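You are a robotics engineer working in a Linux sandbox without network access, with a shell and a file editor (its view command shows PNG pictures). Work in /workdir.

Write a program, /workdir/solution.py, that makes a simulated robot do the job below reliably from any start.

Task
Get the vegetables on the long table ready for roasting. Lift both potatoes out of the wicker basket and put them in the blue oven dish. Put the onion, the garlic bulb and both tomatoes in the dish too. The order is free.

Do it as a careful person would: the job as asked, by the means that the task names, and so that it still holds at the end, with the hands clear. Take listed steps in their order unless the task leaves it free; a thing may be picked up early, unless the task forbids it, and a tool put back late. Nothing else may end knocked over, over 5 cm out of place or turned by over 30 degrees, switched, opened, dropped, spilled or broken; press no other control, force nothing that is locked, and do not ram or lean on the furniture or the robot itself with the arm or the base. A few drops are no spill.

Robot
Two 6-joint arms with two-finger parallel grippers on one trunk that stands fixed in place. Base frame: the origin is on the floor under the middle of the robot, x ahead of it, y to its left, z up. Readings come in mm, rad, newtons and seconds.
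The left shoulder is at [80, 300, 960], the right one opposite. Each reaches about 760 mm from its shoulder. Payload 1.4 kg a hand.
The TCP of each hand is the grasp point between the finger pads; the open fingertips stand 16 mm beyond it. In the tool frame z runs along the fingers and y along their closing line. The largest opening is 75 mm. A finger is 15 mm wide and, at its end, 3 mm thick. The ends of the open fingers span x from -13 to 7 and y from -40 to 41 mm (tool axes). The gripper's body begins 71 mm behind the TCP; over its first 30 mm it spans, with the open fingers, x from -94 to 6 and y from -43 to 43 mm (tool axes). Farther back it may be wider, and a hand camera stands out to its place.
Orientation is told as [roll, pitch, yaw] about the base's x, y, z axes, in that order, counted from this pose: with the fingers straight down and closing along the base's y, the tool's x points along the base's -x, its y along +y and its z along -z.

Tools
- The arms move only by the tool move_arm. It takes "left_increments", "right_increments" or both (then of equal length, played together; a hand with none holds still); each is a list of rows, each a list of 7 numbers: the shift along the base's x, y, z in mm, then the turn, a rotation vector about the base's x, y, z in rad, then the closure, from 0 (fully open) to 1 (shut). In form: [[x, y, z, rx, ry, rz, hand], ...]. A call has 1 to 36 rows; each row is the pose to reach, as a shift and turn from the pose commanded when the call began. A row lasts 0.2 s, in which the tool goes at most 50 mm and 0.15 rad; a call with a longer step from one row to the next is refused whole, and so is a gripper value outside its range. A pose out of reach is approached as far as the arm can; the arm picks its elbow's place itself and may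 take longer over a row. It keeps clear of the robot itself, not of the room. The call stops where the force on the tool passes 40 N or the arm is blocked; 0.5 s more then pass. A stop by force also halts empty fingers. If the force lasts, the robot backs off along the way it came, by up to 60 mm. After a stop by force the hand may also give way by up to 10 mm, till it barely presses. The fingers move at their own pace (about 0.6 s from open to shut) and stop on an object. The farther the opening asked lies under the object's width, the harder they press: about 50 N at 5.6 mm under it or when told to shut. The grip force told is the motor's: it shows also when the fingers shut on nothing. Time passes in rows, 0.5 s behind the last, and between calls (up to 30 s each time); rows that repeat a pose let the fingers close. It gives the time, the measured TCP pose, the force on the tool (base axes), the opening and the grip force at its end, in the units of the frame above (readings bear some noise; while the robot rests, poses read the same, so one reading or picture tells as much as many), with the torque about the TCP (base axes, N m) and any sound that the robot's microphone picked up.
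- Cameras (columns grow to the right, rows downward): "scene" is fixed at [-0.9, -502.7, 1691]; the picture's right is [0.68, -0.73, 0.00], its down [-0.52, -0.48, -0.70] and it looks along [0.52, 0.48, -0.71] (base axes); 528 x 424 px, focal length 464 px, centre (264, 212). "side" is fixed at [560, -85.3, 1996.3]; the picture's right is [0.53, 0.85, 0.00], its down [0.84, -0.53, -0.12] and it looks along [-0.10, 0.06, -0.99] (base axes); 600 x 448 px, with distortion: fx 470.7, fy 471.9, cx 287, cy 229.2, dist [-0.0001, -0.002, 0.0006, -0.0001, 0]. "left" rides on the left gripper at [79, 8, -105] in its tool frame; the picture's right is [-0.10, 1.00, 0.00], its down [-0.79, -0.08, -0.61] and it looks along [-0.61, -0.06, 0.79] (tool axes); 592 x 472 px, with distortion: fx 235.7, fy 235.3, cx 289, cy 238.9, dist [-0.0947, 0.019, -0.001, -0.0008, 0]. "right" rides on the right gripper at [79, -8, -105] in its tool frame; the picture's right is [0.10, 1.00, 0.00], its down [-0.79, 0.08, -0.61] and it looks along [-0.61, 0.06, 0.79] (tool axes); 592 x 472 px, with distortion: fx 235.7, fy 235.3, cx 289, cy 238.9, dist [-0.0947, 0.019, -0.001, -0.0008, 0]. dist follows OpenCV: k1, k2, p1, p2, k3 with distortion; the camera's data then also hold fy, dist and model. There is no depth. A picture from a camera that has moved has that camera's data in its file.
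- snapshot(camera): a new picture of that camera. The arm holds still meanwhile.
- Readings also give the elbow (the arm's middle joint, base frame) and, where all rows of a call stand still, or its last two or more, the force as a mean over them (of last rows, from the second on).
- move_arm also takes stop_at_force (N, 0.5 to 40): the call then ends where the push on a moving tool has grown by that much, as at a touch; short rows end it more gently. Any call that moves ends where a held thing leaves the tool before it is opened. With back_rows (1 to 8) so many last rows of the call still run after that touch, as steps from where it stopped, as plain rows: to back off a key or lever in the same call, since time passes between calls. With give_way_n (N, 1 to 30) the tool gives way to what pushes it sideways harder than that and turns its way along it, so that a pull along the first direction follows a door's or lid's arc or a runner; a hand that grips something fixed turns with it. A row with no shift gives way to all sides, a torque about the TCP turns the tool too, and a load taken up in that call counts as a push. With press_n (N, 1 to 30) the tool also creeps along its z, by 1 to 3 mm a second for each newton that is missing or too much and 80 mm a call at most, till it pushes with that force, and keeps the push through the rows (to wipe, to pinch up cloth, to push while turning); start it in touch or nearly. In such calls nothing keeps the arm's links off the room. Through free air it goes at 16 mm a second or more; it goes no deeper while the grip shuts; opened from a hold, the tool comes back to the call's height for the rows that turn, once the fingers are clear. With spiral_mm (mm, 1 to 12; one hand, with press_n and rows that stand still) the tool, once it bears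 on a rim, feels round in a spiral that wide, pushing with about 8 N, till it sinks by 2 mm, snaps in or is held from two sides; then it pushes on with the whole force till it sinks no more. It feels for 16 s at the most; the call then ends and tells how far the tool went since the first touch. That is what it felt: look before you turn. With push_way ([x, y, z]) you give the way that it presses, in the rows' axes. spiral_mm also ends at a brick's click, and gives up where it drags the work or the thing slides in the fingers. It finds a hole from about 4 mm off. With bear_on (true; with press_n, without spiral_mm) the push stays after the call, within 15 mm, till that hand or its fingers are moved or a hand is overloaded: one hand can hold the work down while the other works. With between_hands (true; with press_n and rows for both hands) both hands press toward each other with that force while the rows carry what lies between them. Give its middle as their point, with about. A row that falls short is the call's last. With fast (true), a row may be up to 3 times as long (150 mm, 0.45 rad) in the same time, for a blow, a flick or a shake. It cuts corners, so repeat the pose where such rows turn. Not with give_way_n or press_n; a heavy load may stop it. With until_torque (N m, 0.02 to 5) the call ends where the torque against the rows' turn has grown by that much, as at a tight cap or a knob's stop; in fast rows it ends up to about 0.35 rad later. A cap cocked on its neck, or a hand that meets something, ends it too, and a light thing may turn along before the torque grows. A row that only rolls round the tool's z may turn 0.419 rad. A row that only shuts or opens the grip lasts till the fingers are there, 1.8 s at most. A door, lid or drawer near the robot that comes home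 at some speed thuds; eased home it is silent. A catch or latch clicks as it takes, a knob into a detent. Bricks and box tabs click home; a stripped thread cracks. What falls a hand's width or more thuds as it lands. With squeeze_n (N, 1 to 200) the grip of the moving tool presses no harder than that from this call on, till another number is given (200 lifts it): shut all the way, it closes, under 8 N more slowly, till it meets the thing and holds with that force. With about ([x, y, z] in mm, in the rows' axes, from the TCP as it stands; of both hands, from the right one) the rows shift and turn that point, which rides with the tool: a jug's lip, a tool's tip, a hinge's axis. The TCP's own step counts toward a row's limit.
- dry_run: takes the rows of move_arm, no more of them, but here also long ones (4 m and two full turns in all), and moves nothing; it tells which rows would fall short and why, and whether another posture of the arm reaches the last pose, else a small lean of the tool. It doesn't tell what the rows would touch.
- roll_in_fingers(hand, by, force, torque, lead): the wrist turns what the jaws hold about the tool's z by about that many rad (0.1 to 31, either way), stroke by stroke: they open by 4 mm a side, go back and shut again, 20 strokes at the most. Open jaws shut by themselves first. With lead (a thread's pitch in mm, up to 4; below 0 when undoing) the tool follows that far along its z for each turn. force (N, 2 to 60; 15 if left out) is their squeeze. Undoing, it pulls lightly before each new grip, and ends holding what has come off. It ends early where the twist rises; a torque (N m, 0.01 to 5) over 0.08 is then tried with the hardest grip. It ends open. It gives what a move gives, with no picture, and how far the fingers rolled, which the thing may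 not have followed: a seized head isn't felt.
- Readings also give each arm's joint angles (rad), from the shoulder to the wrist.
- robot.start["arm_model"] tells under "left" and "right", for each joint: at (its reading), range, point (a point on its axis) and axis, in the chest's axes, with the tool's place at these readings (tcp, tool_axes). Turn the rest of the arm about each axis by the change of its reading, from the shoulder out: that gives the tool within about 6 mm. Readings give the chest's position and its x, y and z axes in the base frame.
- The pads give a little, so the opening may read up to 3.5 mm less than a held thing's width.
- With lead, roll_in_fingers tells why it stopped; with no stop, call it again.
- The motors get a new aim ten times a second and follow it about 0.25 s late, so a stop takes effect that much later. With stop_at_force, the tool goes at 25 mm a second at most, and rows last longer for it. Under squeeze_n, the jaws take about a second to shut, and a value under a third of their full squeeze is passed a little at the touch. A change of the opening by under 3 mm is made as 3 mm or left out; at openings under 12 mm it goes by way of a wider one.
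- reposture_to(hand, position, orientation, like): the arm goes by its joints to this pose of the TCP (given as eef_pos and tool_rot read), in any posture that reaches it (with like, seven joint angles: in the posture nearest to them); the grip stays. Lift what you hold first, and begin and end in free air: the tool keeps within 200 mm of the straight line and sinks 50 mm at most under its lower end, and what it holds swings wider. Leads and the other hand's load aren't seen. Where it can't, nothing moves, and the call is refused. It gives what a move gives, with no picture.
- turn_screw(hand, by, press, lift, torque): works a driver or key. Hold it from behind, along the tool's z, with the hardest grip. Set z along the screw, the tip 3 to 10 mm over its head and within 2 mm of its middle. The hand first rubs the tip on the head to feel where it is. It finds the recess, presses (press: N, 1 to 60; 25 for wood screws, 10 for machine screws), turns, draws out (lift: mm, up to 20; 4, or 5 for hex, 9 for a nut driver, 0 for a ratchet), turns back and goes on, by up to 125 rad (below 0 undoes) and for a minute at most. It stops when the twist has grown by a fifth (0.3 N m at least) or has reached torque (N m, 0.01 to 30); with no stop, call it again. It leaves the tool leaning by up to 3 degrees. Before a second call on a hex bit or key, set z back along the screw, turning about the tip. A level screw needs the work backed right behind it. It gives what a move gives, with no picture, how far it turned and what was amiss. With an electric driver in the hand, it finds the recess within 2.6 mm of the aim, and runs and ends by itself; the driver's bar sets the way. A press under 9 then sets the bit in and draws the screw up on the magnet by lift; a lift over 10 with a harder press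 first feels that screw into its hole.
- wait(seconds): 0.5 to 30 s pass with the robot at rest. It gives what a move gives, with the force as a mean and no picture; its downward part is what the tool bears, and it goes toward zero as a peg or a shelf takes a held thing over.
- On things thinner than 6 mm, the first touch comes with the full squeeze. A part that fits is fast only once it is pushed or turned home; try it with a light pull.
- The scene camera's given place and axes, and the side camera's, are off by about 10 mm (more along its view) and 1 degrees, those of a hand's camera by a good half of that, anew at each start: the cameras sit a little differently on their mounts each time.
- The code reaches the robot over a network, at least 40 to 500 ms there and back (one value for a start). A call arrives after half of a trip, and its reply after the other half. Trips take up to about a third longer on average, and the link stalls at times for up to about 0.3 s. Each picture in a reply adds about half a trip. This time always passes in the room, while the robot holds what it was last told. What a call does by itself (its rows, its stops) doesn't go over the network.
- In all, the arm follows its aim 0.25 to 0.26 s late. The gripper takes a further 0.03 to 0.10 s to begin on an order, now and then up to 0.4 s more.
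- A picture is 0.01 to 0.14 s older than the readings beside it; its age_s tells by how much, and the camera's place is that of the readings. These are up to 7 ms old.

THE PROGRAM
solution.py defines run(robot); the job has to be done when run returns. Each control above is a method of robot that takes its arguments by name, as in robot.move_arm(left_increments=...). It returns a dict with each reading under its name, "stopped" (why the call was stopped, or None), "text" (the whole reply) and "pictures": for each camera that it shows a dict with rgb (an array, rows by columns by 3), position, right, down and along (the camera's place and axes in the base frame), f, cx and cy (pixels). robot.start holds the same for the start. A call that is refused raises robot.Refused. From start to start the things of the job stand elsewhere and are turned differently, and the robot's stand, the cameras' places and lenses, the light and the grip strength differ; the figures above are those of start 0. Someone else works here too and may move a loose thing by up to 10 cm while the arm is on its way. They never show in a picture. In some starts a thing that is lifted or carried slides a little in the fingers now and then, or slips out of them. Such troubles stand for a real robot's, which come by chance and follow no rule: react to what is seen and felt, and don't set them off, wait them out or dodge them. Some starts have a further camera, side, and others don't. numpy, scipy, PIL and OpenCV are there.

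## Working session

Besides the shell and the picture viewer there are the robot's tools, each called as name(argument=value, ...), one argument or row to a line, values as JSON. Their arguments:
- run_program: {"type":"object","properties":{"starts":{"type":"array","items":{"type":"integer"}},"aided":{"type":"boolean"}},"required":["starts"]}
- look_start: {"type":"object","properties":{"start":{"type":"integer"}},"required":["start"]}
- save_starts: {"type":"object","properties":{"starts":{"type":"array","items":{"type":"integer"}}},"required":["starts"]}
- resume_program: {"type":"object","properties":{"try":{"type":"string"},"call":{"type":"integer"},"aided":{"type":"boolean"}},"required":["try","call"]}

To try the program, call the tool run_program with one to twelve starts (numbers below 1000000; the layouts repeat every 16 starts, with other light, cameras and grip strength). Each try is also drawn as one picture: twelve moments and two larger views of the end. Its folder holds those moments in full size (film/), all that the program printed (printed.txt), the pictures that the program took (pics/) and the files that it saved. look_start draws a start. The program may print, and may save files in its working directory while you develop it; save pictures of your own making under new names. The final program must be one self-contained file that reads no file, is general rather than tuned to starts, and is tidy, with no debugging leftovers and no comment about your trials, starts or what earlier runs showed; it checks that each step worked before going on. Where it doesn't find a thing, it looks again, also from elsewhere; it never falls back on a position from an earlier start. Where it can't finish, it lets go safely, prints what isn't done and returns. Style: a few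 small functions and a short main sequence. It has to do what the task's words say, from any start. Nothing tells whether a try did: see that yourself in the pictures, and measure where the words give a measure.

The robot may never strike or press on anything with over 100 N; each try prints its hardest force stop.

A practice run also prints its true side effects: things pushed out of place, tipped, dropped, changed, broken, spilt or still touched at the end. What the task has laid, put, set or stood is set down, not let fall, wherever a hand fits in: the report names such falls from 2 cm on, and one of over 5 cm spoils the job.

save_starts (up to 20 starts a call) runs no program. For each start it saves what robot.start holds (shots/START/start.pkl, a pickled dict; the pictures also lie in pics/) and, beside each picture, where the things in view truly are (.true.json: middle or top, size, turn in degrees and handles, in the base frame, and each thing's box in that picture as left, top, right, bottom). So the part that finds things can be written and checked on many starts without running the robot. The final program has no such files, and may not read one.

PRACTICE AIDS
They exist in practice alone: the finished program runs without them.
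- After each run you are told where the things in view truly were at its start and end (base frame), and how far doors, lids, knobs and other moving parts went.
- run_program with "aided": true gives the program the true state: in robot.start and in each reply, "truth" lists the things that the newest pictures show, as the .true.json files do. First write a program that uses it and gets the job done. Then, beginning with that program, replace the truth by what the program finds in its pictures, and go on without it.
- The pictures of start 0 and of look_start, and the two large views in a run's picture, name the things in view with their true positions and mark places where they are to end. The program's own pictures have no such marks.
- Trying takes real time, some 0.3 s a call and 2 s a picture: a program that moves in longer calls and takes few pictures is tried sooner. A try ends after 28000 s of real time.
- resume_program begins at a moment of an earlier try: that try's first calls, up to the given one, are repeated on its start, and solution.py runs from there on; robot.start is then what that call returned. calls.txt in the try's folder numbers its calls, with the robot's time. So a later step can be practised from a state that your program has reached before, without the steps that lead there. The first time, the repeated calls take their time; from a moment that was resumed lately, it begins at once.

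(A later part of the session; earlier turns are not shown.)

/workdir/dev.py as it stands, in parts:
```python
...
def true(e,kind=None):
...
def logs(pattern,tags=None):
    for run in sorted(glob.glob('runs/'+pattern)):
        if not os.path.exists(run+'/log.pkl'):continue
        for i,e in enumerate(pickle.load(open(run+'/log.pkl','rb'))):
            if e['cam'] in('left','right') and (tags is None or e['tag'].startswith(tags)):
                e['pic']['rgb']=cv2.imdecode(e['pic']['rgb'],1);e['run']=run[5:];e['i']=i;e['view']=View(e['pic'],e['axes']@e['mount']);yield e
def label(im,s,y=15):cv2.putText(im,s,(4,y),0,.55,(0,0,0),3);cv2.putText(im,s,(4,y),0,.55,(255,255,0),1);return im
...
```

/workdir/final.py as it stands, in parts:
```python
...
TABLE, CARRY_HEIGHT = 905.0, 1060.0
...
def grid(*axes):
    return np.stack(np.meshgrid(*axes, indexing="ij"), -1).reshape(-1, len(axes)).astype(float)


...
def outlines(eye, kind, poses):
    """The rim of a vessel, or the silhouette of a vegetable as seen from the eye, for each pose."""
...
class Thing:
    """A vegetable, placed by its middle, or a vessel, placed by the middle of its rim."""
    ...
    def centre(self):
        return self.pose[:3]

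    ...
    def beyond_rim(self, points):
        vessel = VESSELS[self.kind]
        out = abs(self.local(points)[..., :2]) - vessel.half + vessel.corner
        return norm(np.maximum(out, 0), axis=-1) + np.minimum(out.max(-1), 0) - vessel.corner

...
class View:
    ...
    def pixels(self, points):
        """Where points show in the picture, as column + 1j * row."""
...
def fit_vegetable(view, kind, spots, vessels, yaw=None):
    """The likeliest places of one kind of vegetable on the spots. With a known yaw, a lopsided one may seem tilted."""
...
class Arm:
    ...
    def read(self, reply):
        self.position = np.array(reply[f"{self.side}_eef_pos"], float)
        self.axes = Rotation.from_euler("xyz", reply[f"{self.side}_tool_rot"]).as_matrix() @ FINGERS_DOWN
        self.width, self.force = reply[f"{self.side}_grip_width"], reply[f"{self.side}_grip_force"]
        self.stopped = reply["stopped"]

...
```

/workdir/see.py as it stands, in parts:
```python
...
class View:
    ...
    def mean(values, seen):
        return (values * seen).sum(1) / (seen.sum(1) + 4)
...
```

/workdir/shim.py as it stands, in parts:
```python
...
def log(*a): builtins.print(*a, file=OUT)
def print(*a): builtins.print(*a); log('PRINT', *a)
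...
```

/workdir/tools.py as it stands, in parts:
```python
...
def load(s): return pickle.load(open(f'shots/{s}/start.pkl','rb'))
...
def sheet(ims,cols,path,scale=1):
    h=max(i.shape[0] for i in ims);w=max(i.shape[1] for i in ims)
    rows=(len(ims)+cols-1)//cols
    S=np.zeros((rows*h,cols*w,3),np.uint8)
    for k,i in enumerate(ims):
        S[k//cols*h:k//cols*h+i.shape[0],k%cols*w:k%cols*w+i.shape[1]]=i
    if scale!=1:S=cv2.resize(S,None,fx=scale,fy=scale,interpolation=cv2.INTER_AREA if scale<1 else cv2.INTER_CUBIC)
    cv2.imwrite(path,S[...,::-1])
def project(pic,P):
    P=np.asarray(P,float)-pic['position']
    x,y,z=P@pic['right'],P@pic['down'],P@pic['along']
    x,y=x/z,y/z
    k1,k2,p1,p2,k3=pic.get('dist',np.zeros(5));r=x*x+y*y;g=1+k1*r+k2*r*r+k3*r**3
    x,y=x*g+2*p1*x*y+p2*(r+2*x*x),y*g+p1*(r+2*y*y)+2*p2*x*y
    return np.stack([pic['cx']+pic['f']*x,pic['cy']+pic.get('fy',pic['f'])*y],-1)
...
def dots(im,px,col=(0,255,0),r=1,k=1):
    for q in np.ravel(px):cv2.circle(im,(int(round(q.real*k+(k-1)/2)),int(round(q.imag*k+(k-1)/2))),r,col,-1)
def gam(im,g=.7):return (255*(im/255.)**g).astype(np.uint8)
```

View /workdir/runs/015_start38/film.png

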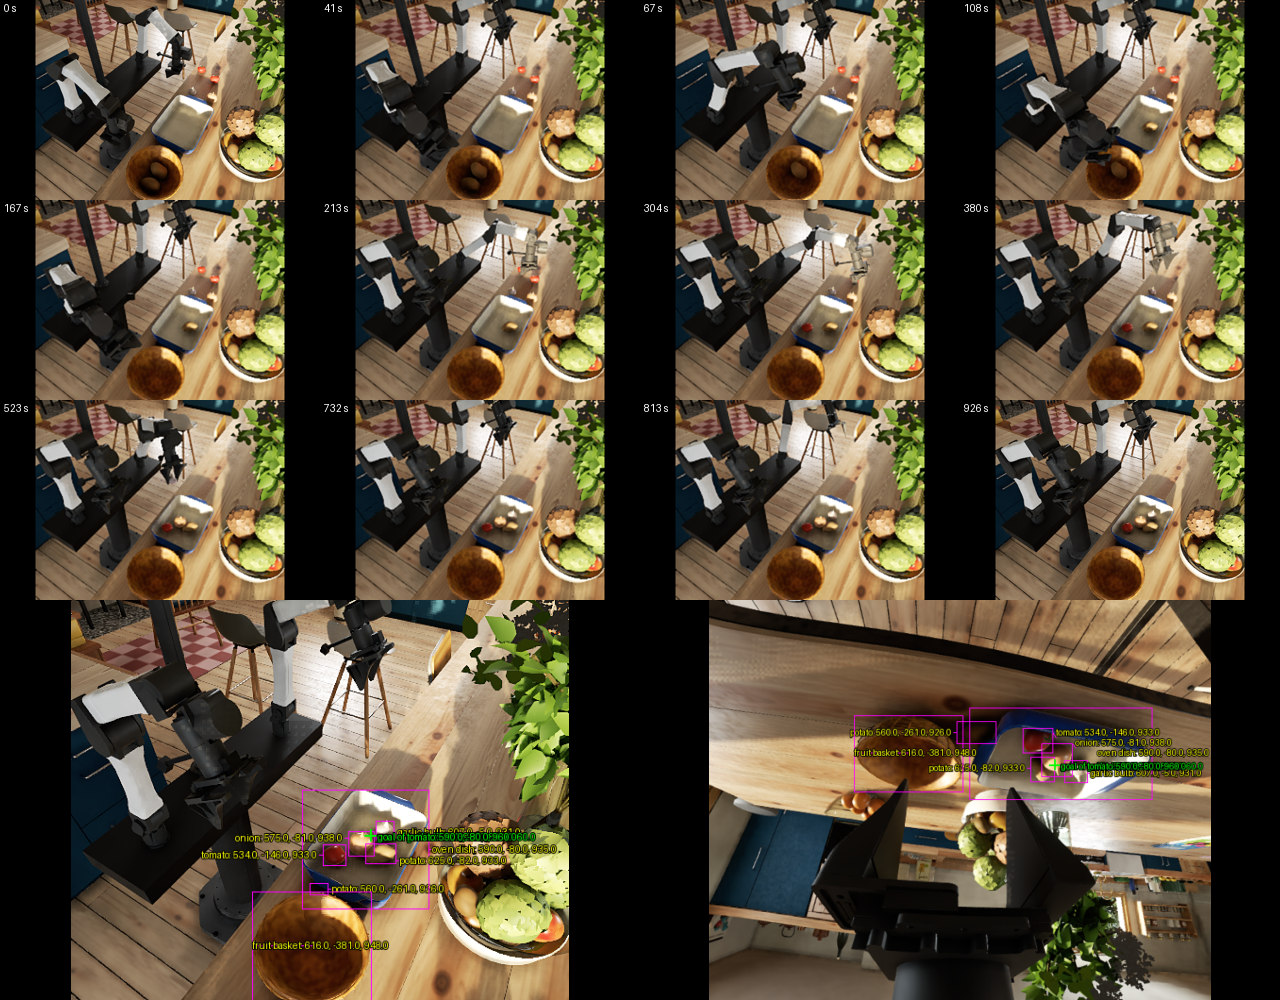

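```bash
cd /workdir; grep -B28 'held thing left' runs/015_start35/log.txt | grep -v fit_veg | cut -c1-210; grep -A6 'held thing left' runs/015_start35/log.txt | cut -c1-200 | tail -6
```

```text
   find_vegetables onion [448.5 -18.  943.5] s1.27 err [0.5 5.  5.5] | tomato [473.2 -82.  921.3] s1.19 err [ 13.2   2.  -12.7] | tomato [542.8  43.5 926.3] s1.17 err [ 8.8  6.5 -7.7] | potato [530.8 -34.9 931.
SURVEY [520 230] 1 {'potato': 1, 'garlic': 1}
     glide left [ 437.6  253.3 1124.8] err [ 2.1 -0.7 -2.7] rot [ 0.5  0.3 -0.5] F [6.6, 0.2, 5.0] w 74.6 t 484.8  
    look #55 survey waited 1.4
   find_vegetables garlic [428.1 217.  915.8] s1.11 err [-1.9 -3.  -9.2] (3.0s)
PICK garlic [428.1 217.  915.8] s1.11 err [-1.9 -3.  -9.2] lean 5
     glide left [ 410.2  227.3 1064.3] err [0.7 0.4 2.3] rot [-0.4 -0.5  0.5] F [-0.1, 0.7, 0.3] w 74.6 t 495.5  
    look #56 track48 garlic waited 1.4
   track True garlic [425.8 224.5 923.8] s1.11 err [-4.2  4.5 -1.2] in tool [ 20.7  -8.8 141.8] (0.5s)
     glide left [421.7 227.5 991.9] err [-1.2 -1.1  4.6] rot [ 0.  -0.6  0. ] F [-0.1, -0.8, 0.6] w 74.6 t 499.8  
    look #57 track28 garlic waited 1.3
   track True garlic [426.9 225.1 925.8] s1.11 err [-3.1  5.1  0.8] in tool [ 0.2 -0.3 71. ] (0.3s)
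     glide left [422.8 228.1 928.9] err [ 0.6 -1.9  4.6] rot [-0.  -0.6  0.1] F [-0.7, -0.8, 2.5] w 74.6 t 504.0  
     glide left [422.3 229.9 924.2] err [ 0.6 -1.9  4.6] rot [ 0.  -0.6  0.1] F [-0.1, -0.2, 1.4] w 74.6 t 505.7  
    look #58 track20 garlic waited 1.4
   track True garlic [427.2 222.1 926.8] s1.11 err [-2.8  2.1  1.8] in tool [-6.9 -2.2  2.5] (0.2s)
     grip 0 45.5 22.1 
   pick [-6.9 -0.   2.5] (1.1s)
     glide left [ 422.3  229.9 1060. ] err [-0.2 -0.8 -5.6] rot [0.1 0.9 0. ] F [-0.5, 0.8, -2.4] w 45.5 t 512.4  
     glide left [ 350.9   82.3 1099.6] err [-0.6  1.4 -1.4] rot [ 0.2  0.5 -0.2] F [-2.6, 1.8, -2.4] w 45.5 t 514.9  
    look #59 place garlic waited 1.4
   find_vessel dish [491.7 -22.5 959.1] s0.81 err [ 1.7  7.5 -5.9] angles [91.8  0.3 -0.9] (0.9s)
   refit True dish [490.4 -22.9 958. ] s0.00 err [ 0.4  7.1 -7. ] (0.9s)
     glide left [ 371.    65.9 1094.5] err [0.1 0.7 0.3] rot [-0.3 -0.6 -0. ] F [3.5, -2.7, 3.0] w 10.6 t 520.4 !! stopped in row 5 (left hand): the held thing left the tool; the commanded pose is now the measu
   place False (0.9s)
     grip 47 46.9 0.0 
     glide left [ 371.2   66.8 1094.9] err [-0.2 -0.4 -0.2] rot [0.1 0.1 0. ] F [-0.4, -0.9, 1.3] w 46.9 t 523.9  
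PRINT The garlic was not set down in the dish; looking again.
     glide left [ 423.4   40.7 1121.7] err [-0.  -1.8 -4.8] rot [ 0.6  0.3 -0.6] F [1.7, -0.4, 0.9] w 74.9 t 529.0  
    look #60 dish waited 1.4
```

```bash
cd /workdir; python - <<'E'
from dev import *
ims=[label(gam(e['pic']['rgb'],.8),'%s #%d %s'%(e['run'],e['i'],e['tag'])) for e in logs('015_start35') if e['i'] in(58,59,60)]
for s in(35,5):
    d=load(s)['pictures']
    for c in('side','scene'):
        if c in d:
            im=d[c]['rgb'].copy()
            for x in range(300,1301,100):
                for y in range(-700,701,100):
                    p=project(d[c],[x,y,905]).astype(int);cv2.circle(im,tuple(p.tolist()),2,(255,0,0) if x==400 else (0,255,0),-1)
            ims.append(im)
sheet(ims[:6],3,'v/a.png',1)
# did anything move without being touched?
for run in sorted(glob.glob('runs/01[0235]*')):
    if not os.path.exists(run+'/log.pkl'):continue
    first={};
    for i,e in enumerate(pickle.load(open(run+'/log.pkl','rb'))):
        if not e['tag'].startswith(('track','survey','basket','locate')):continue
        for t in true(e):
            first.setdefault(t.kind,[])
            if e['tag'].startswith('locate'): first[t.kind].append(t.centre);continue
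            if first[t.kind] and t.kind!='dish' and true(e,'dish') and true(e,'dish')[0].beyond_rim(t.centre)>0:
                d=min(norm(t.centre-c) for c in first[t.kind])
                if d>25: print(run,i,e['tag'],t.kind,t.centre,round(d));first[t.kind].append(t.centre)
E
```

```text
runs/012_start5 22 basket potato [ 632. -258.  933.] 26
runs/015_start32 41 survey tomato [739. 280. 929.] 181
runs/015_start32 60 survey garlic [194.  16.  64.] 937
runs/015_start32 106 survey garlic [219.  14.  64.] 25
runs/015_start34 53 survey garlic [617. 186. 925.] 141
runs/015_start35 13 basket potato [ 407. -304.  924.] 102
runs/015_start35 62 survey garlic [1374.   97.   14.] 1318
runs/015_start36 13 basket potato [ 416. -223.  923.] 96
runs/015_start37 34 survey tomato [-492.  220.   22.] 1382
runs/015_start37 42 survey tomato [477. 235. 928.] 173
runs/015_start37 63 survey tomato [451. 224. 927.] 28
runs/015_start38 20 basket potato [ 560. -261.  926.] 100
runs/015_start38 40 survey tomato [573.  90. 925.] 259
runs/015_start39 33 survey tomato [538. 142. 928.] 151
runs/015_start39 97 survey tomato [426. 195. 928.] 124
```

View /workdir/v/a.png

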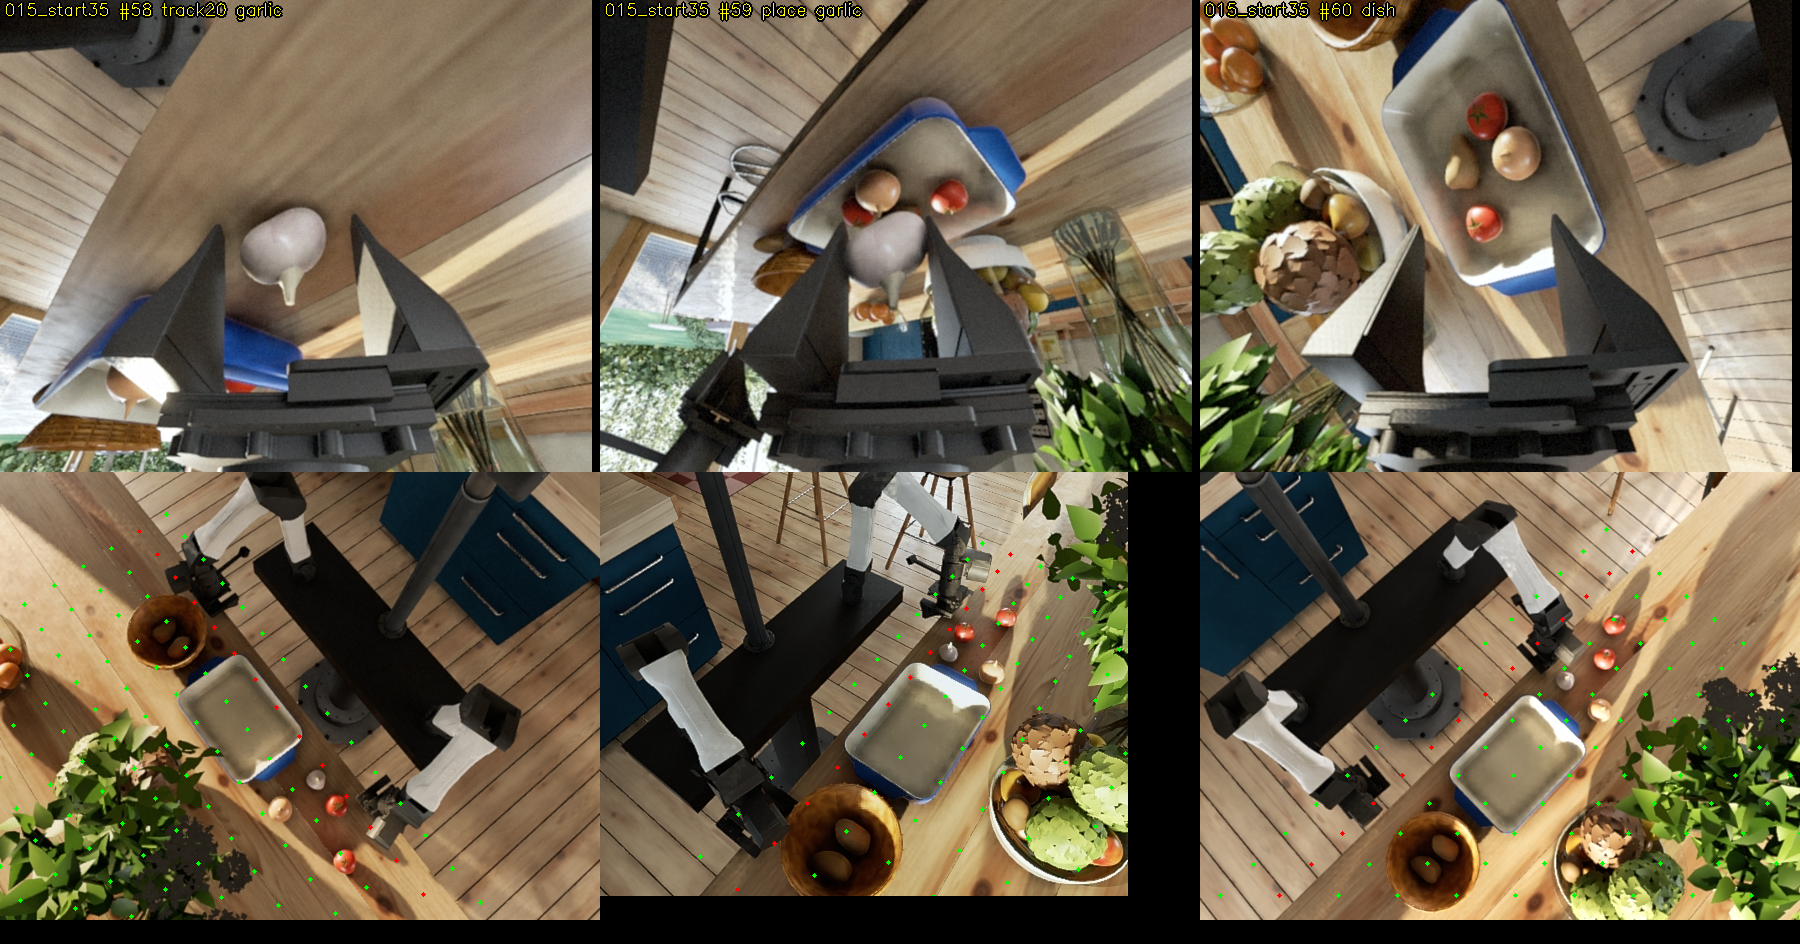

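```bash
cd /workdir; cat > t52.py <<'E'
import re,glob,sys,numpy as np
np.set_printoptions(precision=1,suppress=True,linewidth=200)
vec=lambda s:np.array(s.split(),float)
R=[]
for f in sorted(glob.glob('runs/%s/log.txt'%sys.argv[1])):
    tag=side=None;insp=None;sight=None
    for l in open(f):
        if 'glide' in l:side=l.split()[1]
        if 'look #' in l:tag=l.split()[2]
        m=re.search(r'refit True dish \[(.*?)\].*err \[(.*?)\]',l)
        if m:
            if tag=='dish':insp=(side,vec(m[2]))
            else:sight=vec(m[2])
        m=re.search(r'DOWN (\w+) true z above rest (\S+) vs planned in dish \[(.*?)\]',l)
        if m and insp and insp[0]==side and float(m[2])<40:
            R.append((f[5:-8],side,m[1],np.r_[vec(m[3]),float(m[2])],insp[1]-sight,insp[1],sight))
for side in('left','right'):
    r=[x for x in R if x[1]==side];d=np.array([x[3] for x in r]);e=np.array([x[4] for x in r])
    print(side,len(r))
    print(' now   mean',d.mean(0),'sd',d.std(0),'max',abs(d).max(0))
    print(' insp-sight mean',e.mean(0),'sd',e.std(0),'min',e.min(0),'max',e.max(0))
    n=d[:,:2]+e[:,:2];print(' with inspect mean',n.mean(0),'sd',n.std(0),'max',abs(n).max(0))
    for k in(5,6):a=np.array([x[k] for x in r]);print('  err',a.mean(0),a.std(0))
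for x in R:
    if abs(x[4]).max()>13:print(x)
E
python t52.py '01[235]*'
```

```text
left 57
 now   mean [-5.   8.   5.1] sd [15.3 38.7  3.7] max [112.2 294.   17. ]
 insp-sight mean [-0.3 -1.6  0.2] sd [4.6 4.2 5. ] min [-14.  -11.8  -9.8] max [ 7.8  5.1 12.3]
 with inspect mean [-5.4  6.4] sd [15. 39.] max [107.6 295. ]
  err [ 0.5 -1.7  0.2] [ 4.3  5.6 10.5]
  err [ 0.8 -0.1 -0. ] [ 3.3  7.1 10.4]
right 26
 now   mean [-12.5  -3.1   3.7] sd [8.2 8.2 1.7] max [26.9 21.   8. ]
 insp-sight mean [ 2.1 -2.1 -0.5] sd [4.  4.  4.2] min [-10.2  -9.4 -10. ] max [7.8 8.2 6.2]
 with inspect mean [-10.4  -5.2] sd [9.7 8.8] max [29.1 25.9]
  err [-0.4  1.7 -3.5] [5.4 5.9 7. ]
  err [-2.6  3.8 -3. ] [2.6 6.8 6.1]
('012_start22', 'left', 'tomato', array([-7. , -0.7,  4. ]), array([-14. ,  -3.1,  -3.9]), array([-11.4, -10.7,  -4.9]), array([ 2.6, -7.6, -1. ]))
```

```bash
cd /workdir; grep -B22 'force on the tool' runs/015_start36/log.txt | cut -c1-200; echo; grep -A9 '[0-9] dish waited' runs/015_start36/log.txt | grep 'find_vegetables' | sed 's/err \[[^]]*\]//g' | cut -c1-250; echo; grep -A9 '[0-9] dish waited' runs/015_start34/log.txt | grep 'fit_vegetable onion' | cut -c1-200;echo;  grep -B14 'force on the tool' runs/015_start39/log.txt | grep -v fit_veg | cut -c1-200
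```

```text
TROUBLE moved potato [31.5 82.8  0. ]
     glide right [ 512.8 -172.  1082.6] err [-0.3 -1.4  3.7] rot [ 0.4 -0.4 -0.4] F [0.5, 0.3, 0.1] w 64.4 t 112.8  
    look #14 track32 potato waited 2.6
   fit_vegetable potato [ 502. -168.  933.] 0.62 | potato [ 539. -167.  934.] 0.38 | potato [ 516. -194.  936.] 0.22 (0.1s)
   track True potato [ 498.7 -169.6  934.4] s1.13 err [-10.3  79.4   1.4] in tool [ 77.8 -39.9 124.9] (0.2s)
     glide right [ 493.6 -169.3 1002.6] err [-0.7 -1.5  0.1] rot [ 0.3 -0.1  0.2] F [7.3, 1.0, 4.1] w 64.4 t 117.8  
    look #15 track28 potato waited 1.3
   fit_vegetable potato [ 470. -168.  933.] 0.71 | potato [ 519. -161.  932.] 0.66 | potato [ 514. -199.  934.] 0.36 (0.1s)
   track True potato [ 506.6 -163.8  934.4] s1.13 err [-2.4 85.2  1.4] in tool [-0.3 -6.8 69.5] (0.2s)
     glide right [ 502.4 -162.1 1002.6] err [-0.9 -1.4  4. ] rot [ 0.4 -0.7  0.1] F [0.9, 0.5, 1.5] w 64.4 t 121.0  
    look #16 track28 potato waited 2.5
   fit_vegetable potato [ 496. -168.  934.] 0.70 | potato [ 537. -162.  931.] 0.60 | potato [ 532. -194.  935.] 0.27 (0.1s)
   track True potato [ 492.4 -168.5  934.4] s1.13 err [-16.6  80.5   1.4] in tool [ 23.5 -21.3  65.6] (0.1s)
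     glide right [ 488.4 -167.4  998.7] err [ 2.1  0.9 -4.2] rot [0.2 0.4 0.1] F [6.8, 1.6, 3.4] w 64.4 t 125.3  
     glide right [ 485.2 -169.2 1006.7] err [ 1.2  0.9 -7.1] rot [ 0.1  0.3 -0. ] F [2.5, 1.1, -0.4] w 64.4 t 126.8  
    look #17 track28 potato waited 1.3
   fit_vegetable potato [ 514. -165.  933.] 0.70 | potato [ 471. -169.  934.] 0.67 | potato [ 524. -198.  935.] 0.14 (0.1s)
   track True potato [ 490.7 -169.6  934.4] s1.13 err [-18.3  79.4   1.4] in tool [  6.3 -14.   63.7] (0.2s)
     glide right [ 485.7 -169.4  937.6] err [ 0.4  0.6 35.5] rot [ 2.1 -3.8 -0.2] F [2.1, -1.9, 11.5] w 64.4 t 130.8  
     glide right [ 485.3 -169.9  925.6] err [ 0.9  1.  46. ] rot [ 3.2 -4.5 -0.3] F [1.6, -2.1, 16.5] w 64.4 t 132.4  
     glide right [ 484.7 -170.4  925.6] err [ 1.4  1.4 45.8] rot [ 3.4 -4.6 -0.5] F [1.0, -2.4, 15.6] w 64.4 t 134.0  
     grip 0 12.0 20.3 
     grip 65 50.7 0.3 !! stopped in row 1 (right hand): the force on the tool passed its limit at 40 N (the readings are from after the stop); the commanded pose is now the measured one

   find_vegetables  (0.3s)
   find_vegetables  (0.2s)
   find_vegetables onion [547.1  48.1 942.8] s1.23  (0.3s)
   find_vegetables onion [543.7  44.3 947.1] s1.23  (0.3s)
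   find_vegetables onion [546.1  47.7 943.2] s1.30  | tomato [482.6  15.1 924.5] s1.23  (0.4s)
   find_vegetables onion [543.8  44.2 947.9] s1.30  | tomato [480.   12.1 929.2] s1.23  (0.5s)
   find_vegetables tomato [482.3  15.1 926.6] s1.33  | onion [545.4  47.6 944.2] s1.25  | tomato [518.1 115.9 936.5] s1.10  (0.4s)
   find_vegetables tomato [479.   12.5 930.3] s1.33  | onion [542.3  44.5 947.9] s1.25  | tomato [515.6 113.  940.2] s1.10  (0.3s)
   find_vegetables tomato [483.2  15.6 926.4] s1.32  | onion [545.4  48.1 944.3] s1.27  | garlic [560.3 -54.1 924.4] s1.23  | tomato [517.9 116.1 937. ] s1.21  (0.5s)
   find_vegetables tomato [480.   12.3 930.6] s1.32  | onion [542.6  44.1 948.5] s1.27  | garlic [556.4 -58.3 928.7] s1.23  | tomato [515.8 112.5 941.2] s1.21  (0.7s)
   find_vegetables tomato [481.4  13.4 926.6] s1.33  | garlic [558.2 -57.  924.5] s1.31  | onion [544.1  45.5 944.6] s1.26  | tomato [517.1 113.6 936.7] s1.21  (0.8s)
   find_vegetables tomato [478.9  13.  930. ] s1.33  | garlic [555.3 -57.9 927.8] s1.31  | onion [541.8  44.8 948. ] s1.26  | tomato [515.2 113.  940.1] s1.21  (0.5s)
   find_vegetables tomato [478.5  19.  922.4] s1.32  | garlic [554.9 -52.5 923.8] s1.32  | tomato [514.4 119.7 932.1] s1.18  | onion [538.4  47.9 944.6] s1.10  | potato [445.6  89.9 931.4] s0.76  (0.6s)
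   find_vegetables tomato [477.6  22.  920.1] s1.32  | garlic [554.3 -49.2 921.5] s1.32  | tomato [513.1 122.9 929.7] s1.18  | onion [537.4  51.1 942.2] s1.10  | potato [444.4  92.7 929.1] s0.76  | potato [523.2  -9.8 928.8] s0.61  (0.8s)

   fit_vegetable onion [523.  37. 926.] 0.98 | onion [531. -98. 924.] 0.90 | onion [577. -43. 941.] 0.81 (0.1s)
   fit_vegetable onion [523.  37. 927.] 0.96 | onion [530. -98. 924.] 0.89 | onion [577. -42. 940.] 0.84 (0.1s)
   fit_vegetable onion [511.  31. 934.] 1.09 | onion [ 520. -107.  913.] 0.88 | onion [516. -30. 915.] 0.76 (0.1s)
   fit_vegetable onion [525.  36. 929.] 0.97 | onion [534. -99. 926.] 0.86 | onion [583.  25. 938.] 0.74 (0.1s)
   fit_vegetable onion [519. -96. 913.] 0.85 | onion [525.  39. 917.] 0.76 | onion [570. -53. 931.] 0.70 (0.1s)
   fit_vegetable onion [515. -99. 922.] 0.70 | onion [522.  28. 936.] 0.67 | onion [585. -64. 928.] 0.67 (0.1s)
   fit_vegetable onion [525.  35. 915.] 0.87 | onion [ 523. -102.  913.] 0.86 | onion [576. -58. 929.] 0.71 (0.1s)
   fit_vegetable onion [515.  25. 941.] 0.74 | onion [607.  10. 938.] 0.73 | onion [514. -99. 924.] 0.67 (0.1s)
   fit_vegetable onion [521.  38. 916.] 0.90 | onion [521. -98. 912.] 0.85 | onion [574. -55. 930.] 0.73 (0.1s)
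   fit_vegetable onion [515.  25. 941.] 0.73 | onion [515. -99. 922.] 0.73 | onion [584. -63. 929.] 0.66 (0.1s)
   fit_vegetable onion [522.  37. 916.] 0.89 | onion [522. -99. 912.] 0.84 | onion [576. -56. 927.] 0.71 (0.1s)
   fit_vegetable onion [516.  25. 941.] 0.71 | onion [587. -64. 927.] 0.70 | onion [514. -98. 923.] 0.68 (0.1s)

    look #68 survey waited 1.5
   find_vegetables tomato [565.5 147.6 927.2] s0.99 err [27.5  5.6 -0.8] (0.4s)
PICK tomato [565.5 147.6 927.2] s0.99 err [27.5  5.6 -0.8] lean 26
     glide left [ 540.4  184.2 1063.4] err [5.7 1.  5.5] rot [-0.6 -1.7  0.5] F [0.0, -0.5, 0.4] w 74.5 t 628.9  
    look #69 track48 tomato waited 1.5
   track True tomato [555.8 122.9 927.4] s0.99 err [ 17.8 -19.1  -0.6] in tool [ 30.5 -45.6 144.8] (0.2s)
     glide left [553.  127.  991.1] err [1.4 2.5 7. ] rot [-0.4 -1.   0. ] F [-9.0, 2.3, -3.7] w 74.5 t 633.4  
     glide left [551.6 124.4 984.1] err [-0.2  1.9 -7.4] rot [ 0.2  1.2 -0.3] F [1.9, -1.1, -0.3] w 74.5 t 635.3  
     glide left [553.2 125.1 998.5] err [-0.3  1.6 -7.8] rot [-0.2 -0.5 -0.1] F [9.0, -1.5, 4.0] w 74.5 t 637.1  
    look #70 track28 tomato waited 1.5
   track True tomato [550.1 121.3 923.6] s0.99 err [ 12.1 -20.7  -4.4] in tool [29.9 -7.9 59.9] (0.2s)
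     glide left [547.3 125.4 922.3] err [ 3.8  1.5 35.7] rot [-0.7 -1.8 -0.1] F [8.2, -2.1, 4.2] w 74.5 t 641.2 !! stopped in row 6 (left hand): the force on the tool passed its limit at 40 N (the rea
```

```bash
cd /workdir; cat > t53.py <<'E'
import re,glob,sys,numpy as np
np.set_printoptions(precision=0,suppress=True,linewidth=200)
vec=lambda s:np.array(s.split(),float)
R=[]
for f in sorted(glob.glob('runs/%s/log.txt'%sys.argv[1])):
    tag=side=None;insp=None;sight=None;err=None
    for l in open(f):
        if 'glide' in l:side=l.split()[1];err=vec(re.search(r'err \[(.*?)\]',l)[1])
        if 'look #' in l and 'down' not in l:tag=l.split()[2]
        m=re.search(r'refit True dish \[(.*?)\]',l)
        if m:
            if tag=='dish':insp=(side,vec(m[1]))
            else:sight=vec(m[1])
        if l.startswith('   place True') and insp and insp[0]==side:R.append((err[2]-2,err[2]-2+sight[2]-insp[1][2]))
R=np.array(R);print(np.sort(R[:,0]));print(np.sort(R[:,1]))
E
python t53.py '01[2345]*'
```

```text
[-6. -5. -4. -3. -3. -3. -3. -3. -3. -2. -2. -2. -1. -1. -1. -1. -0. -0. -0.  0.  0.  0.  0.  0.  0.  0.  0.  1.  1.  1.  1.  1.  1.  1.  1.  1.  1.  1.  2.  2.  2.  2.  2.  2.  2.  2.  2.  2.  2.
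  2.  3.  3.  3.  3.  3.  3.  3.  3.  3.  3.  3.  3.  3.  3.  3.  4.  4.  4.  4.  4.  4.  4.  4.  4.  4.  4.  5.  5.  5.  5.  5.  5.  5.  5.  5.  5.  5.  5.  6.  6.  6.  6.  6.  6.  6.  6.  6.  6.
  6.  7.  7.  7.  7.  7.  8.  8.  8.  8.  8.  8.  8.  8.  9.  9.  9. 10. 10. 10. 10. 11. 12. 12. 12. 13. 13. 14. 14. 16. 17. 18.]
[-6. -5. -5. -4. -4. -4. -4. -4. -3. -3. -2. -2. -2. -1. -1. -1. -1. -1. -1. -1. -1. -1. -0. -0. -0.  0.  0.  0.  0.  0.  0.  0.  1.  1.  1.  1.  1.  1.  1.  1.  1.  1.  1.  1.  2.  2.  2.  2.  2.
  2.  2.  2.  2.  2.  2.  2.  2.  2.  3.  3.  3.  3.  3.  3.  3.  3.  3.  3.  3.  3.  3.  3.  3.  4.  4.  4.  4.  4.  4.  5.  5.  5.  5.  5.  5.  5.  5.  6.  6.  6.  6.  6.  6.  6.  6.  7.  7.  7.
  7.  8.  8.  8.  8.  8.  8.  8.  8.  8.  9.  9.  9.  9.  9.  9.  9. 10. 10. 10. 11. 11. 12. 12. 13. 14. 15. 16. 16. 18. 22. 24.]
```

```bash
cd /workdir; cat > t54.py <<'E'
import re,glob,collections,numpy as np
np.set_printoptions(precision=2,suppress=True,linewidth=200)
S=collections.defaultdict(list)
for f in sorted(glob.glob('runs/01[34]*/log.txt')):
    for l in open(f):
        if 'look #' in l:tag=l.split()[2]
        if 'fit_vegetable' in l and tag.startswith('track'):S[l.split()[1],tag].append(float(re.search(r'\] (\S+)',l)[1]))
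for k in sorted(S):print(k,len(S[k]),np.sort(S[k])[:8],np.median(S[k]))
print('emulated moves')
for f in sorted(glob.glob('runs/015*/log.txt')):
    L=open(f).read().split('\n')
    for i,l in enumerate(L):
        if 'TROUBLE moved' in l:
            j=next(k for k in range(i,len(L)) if L[k].startswith('   track'))
            print(f[8:16],l[14:],re.search(r'\] (\S+)',L[j-1])[1],L[j].split()[1],re.search(r'err \[.*?\]',L[j])[0])
E
python t54.py; cat > t55.py <<'E'
from dev import *
ims=[]
for run in('015_start35','015_start36','015_start38'):
    n=0
    for e in logs(run,('survey',)):
        p=e['args'][1]
        if p[1]<0 and p[1]>-500 and n<4:
            n+=1;v=e['view'];im=gam(e['pic']['rgb'],.8).copy();d=true(e,'dish');s=''
            for t in true(e,'potato'):
                if t.centre[2]<928:
                    ves=[Thing(*a) for a in e['args'][0]]
                    fits=fit_vegetable(v,'potato',np.r_[t.centre[:2],TABLE]+grid(range(-24,25,4),range(-24,25,4),(-10,0,10)),ves)
                    b=max(fits,key=lambda f:f.score);dots(im,v.pixels(outlines(v.eye,'potato',b.pose[None])));s='%.2f'%b.score
            ims.append(label(im,'%s #%d %s %s'%(run[9:],e['i'],p,s)))
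sheet(ims,4,'v/a.png',.8)
E
python t55.py
```

```text
('garlic', 'track20') 19 [0.95 0.97 0.98 0.99 1.01 1.01 1.02 1.04] 1.09
('garlic', 'track28') 14 [1.19 1.27 1.31 1.31 1.32 1.32 1.32 1.33] 1.3250000000000002
('garlic', 'track48') 12 [1.05 1.09 1.16 1.17 1.17 1.18 1.21 1.21] 1.1949999999999998
('onion', 'track20') 23 [0.88 0.91 0.95 0.96 0.96 1.01 1.03 1.03] 1.05
('onion', 'track28') 16 [0.93 0.96 0.96 0.98 0.98 1.   1.01 1.01] 1.025
('onion', 'track48') 12 [0.96 0.98 0.99 1.   1.   1.   1.   1.02] 1.0
('potato', 'track28') 51 [0.76 0.8  0.85 0.86 0.86 0.87 0.88 0.88] 1.16
('potato', 'track32') 42 [0.68 0.78 0.78 0.79 0.8  0.8  0.81 0.81] 1.0
('tomato', 'track20') 39 [0.8  0.83 0.86 0.89 0.89 0.9  0.91 0.92] 1.04
('tomato', 'track28') 30 [0.92 0.92 0.93 0.93 0.94 0.97 0.97 0.98] 1.04
('tomato', 'track48') 25 [0.89 0.89 0.9  0.9  0.93 0.93 0.97 0.97] 0.99
emulated moves
_start32 potato [-21.7 -43.9   0. ] 0.54 False err [-43.9 -32.1 -11.5]
_start32 tomato [ 13.1 -48.5   0. ] 0.93 True err [-2.7 -3.7 -0.9]
_start32 onion [ 72.2 -55.4   0. ] 0.47 False err [ 36.2 -75.   31.3]
_start33 potato [49.5 31.4  0. ] 0.27 False err [38.7 34.7 -0.1]
_start33 potato [59.2 43.6  0. ] 0.33 False err [79.3 61.2  0.6]
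_start33 tomato [76.9 62.6  0. ] 0.36 False err [ 61.8  75.3 -14.6]
_start34 potato [-39.3 -72.7   0. ] 0.36 False err [-33.5 -56.1 -15.6]
_start34 potato [ 73.1 -68.2   0. ] 0.56 False err [ 87.  -68.2 -13.6]
_start34 tomato [-73.1  55.1   0. ] 0.53 False err [-86.   42.1  -2.3]
_start35 tomato [47.4  0.4  0. ] 1.10 True err [  6.9   1.9 -20.4]
_start36 potato [-14.2 -85.3   0. ] 0.92 True err [ 0.5 -0.1  1.3]
_start36 potato [31.5 82.8  0. ] 0.62 True err [-10.3  79.4   1.4]
_start36 onion [-22.3 -41.6   0. ] 1.06 True err [-5.8 -0.9 11.4]
_start37 tomato [-10.6  57.9   0. ] 0.86 True err [ -1.  -13.2  10.8]
_start37 tomato [-61.8   1.2   0. ] 0.93 True err [-16.1  -3.2  -4.7]
_start38 onion [-39.2  24.8   0. ] 0.92 True err [-17.9  10.6   5.6]
_start38 garlic [80.8 23.6  0. ] 0.38 False err [94.3 -0.2  5.2]
_start38 garlic [ 19.7 -44.5   0. ] 1.01 True err [  7.7   0.3 -15.8]
_start39 onion [-62.  -50.1   0. ] 0.80 True err [-11.  -12.5  34.3]Traceback (most recent call last):
  File "/workdir/t54.py", line 15, in <module>
    print(f[8:16],l[14:],re.search(r'\] (\S+)',L[j-1])[1],L[j].split()[1],re.search(r'err \[.*?\]',L[j])[0])
                         ~~~~~~~~~~~~~~~~~~~~~~~~~~~~~^^^
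TypeError: 'NoneType' object is not subscriptable
```

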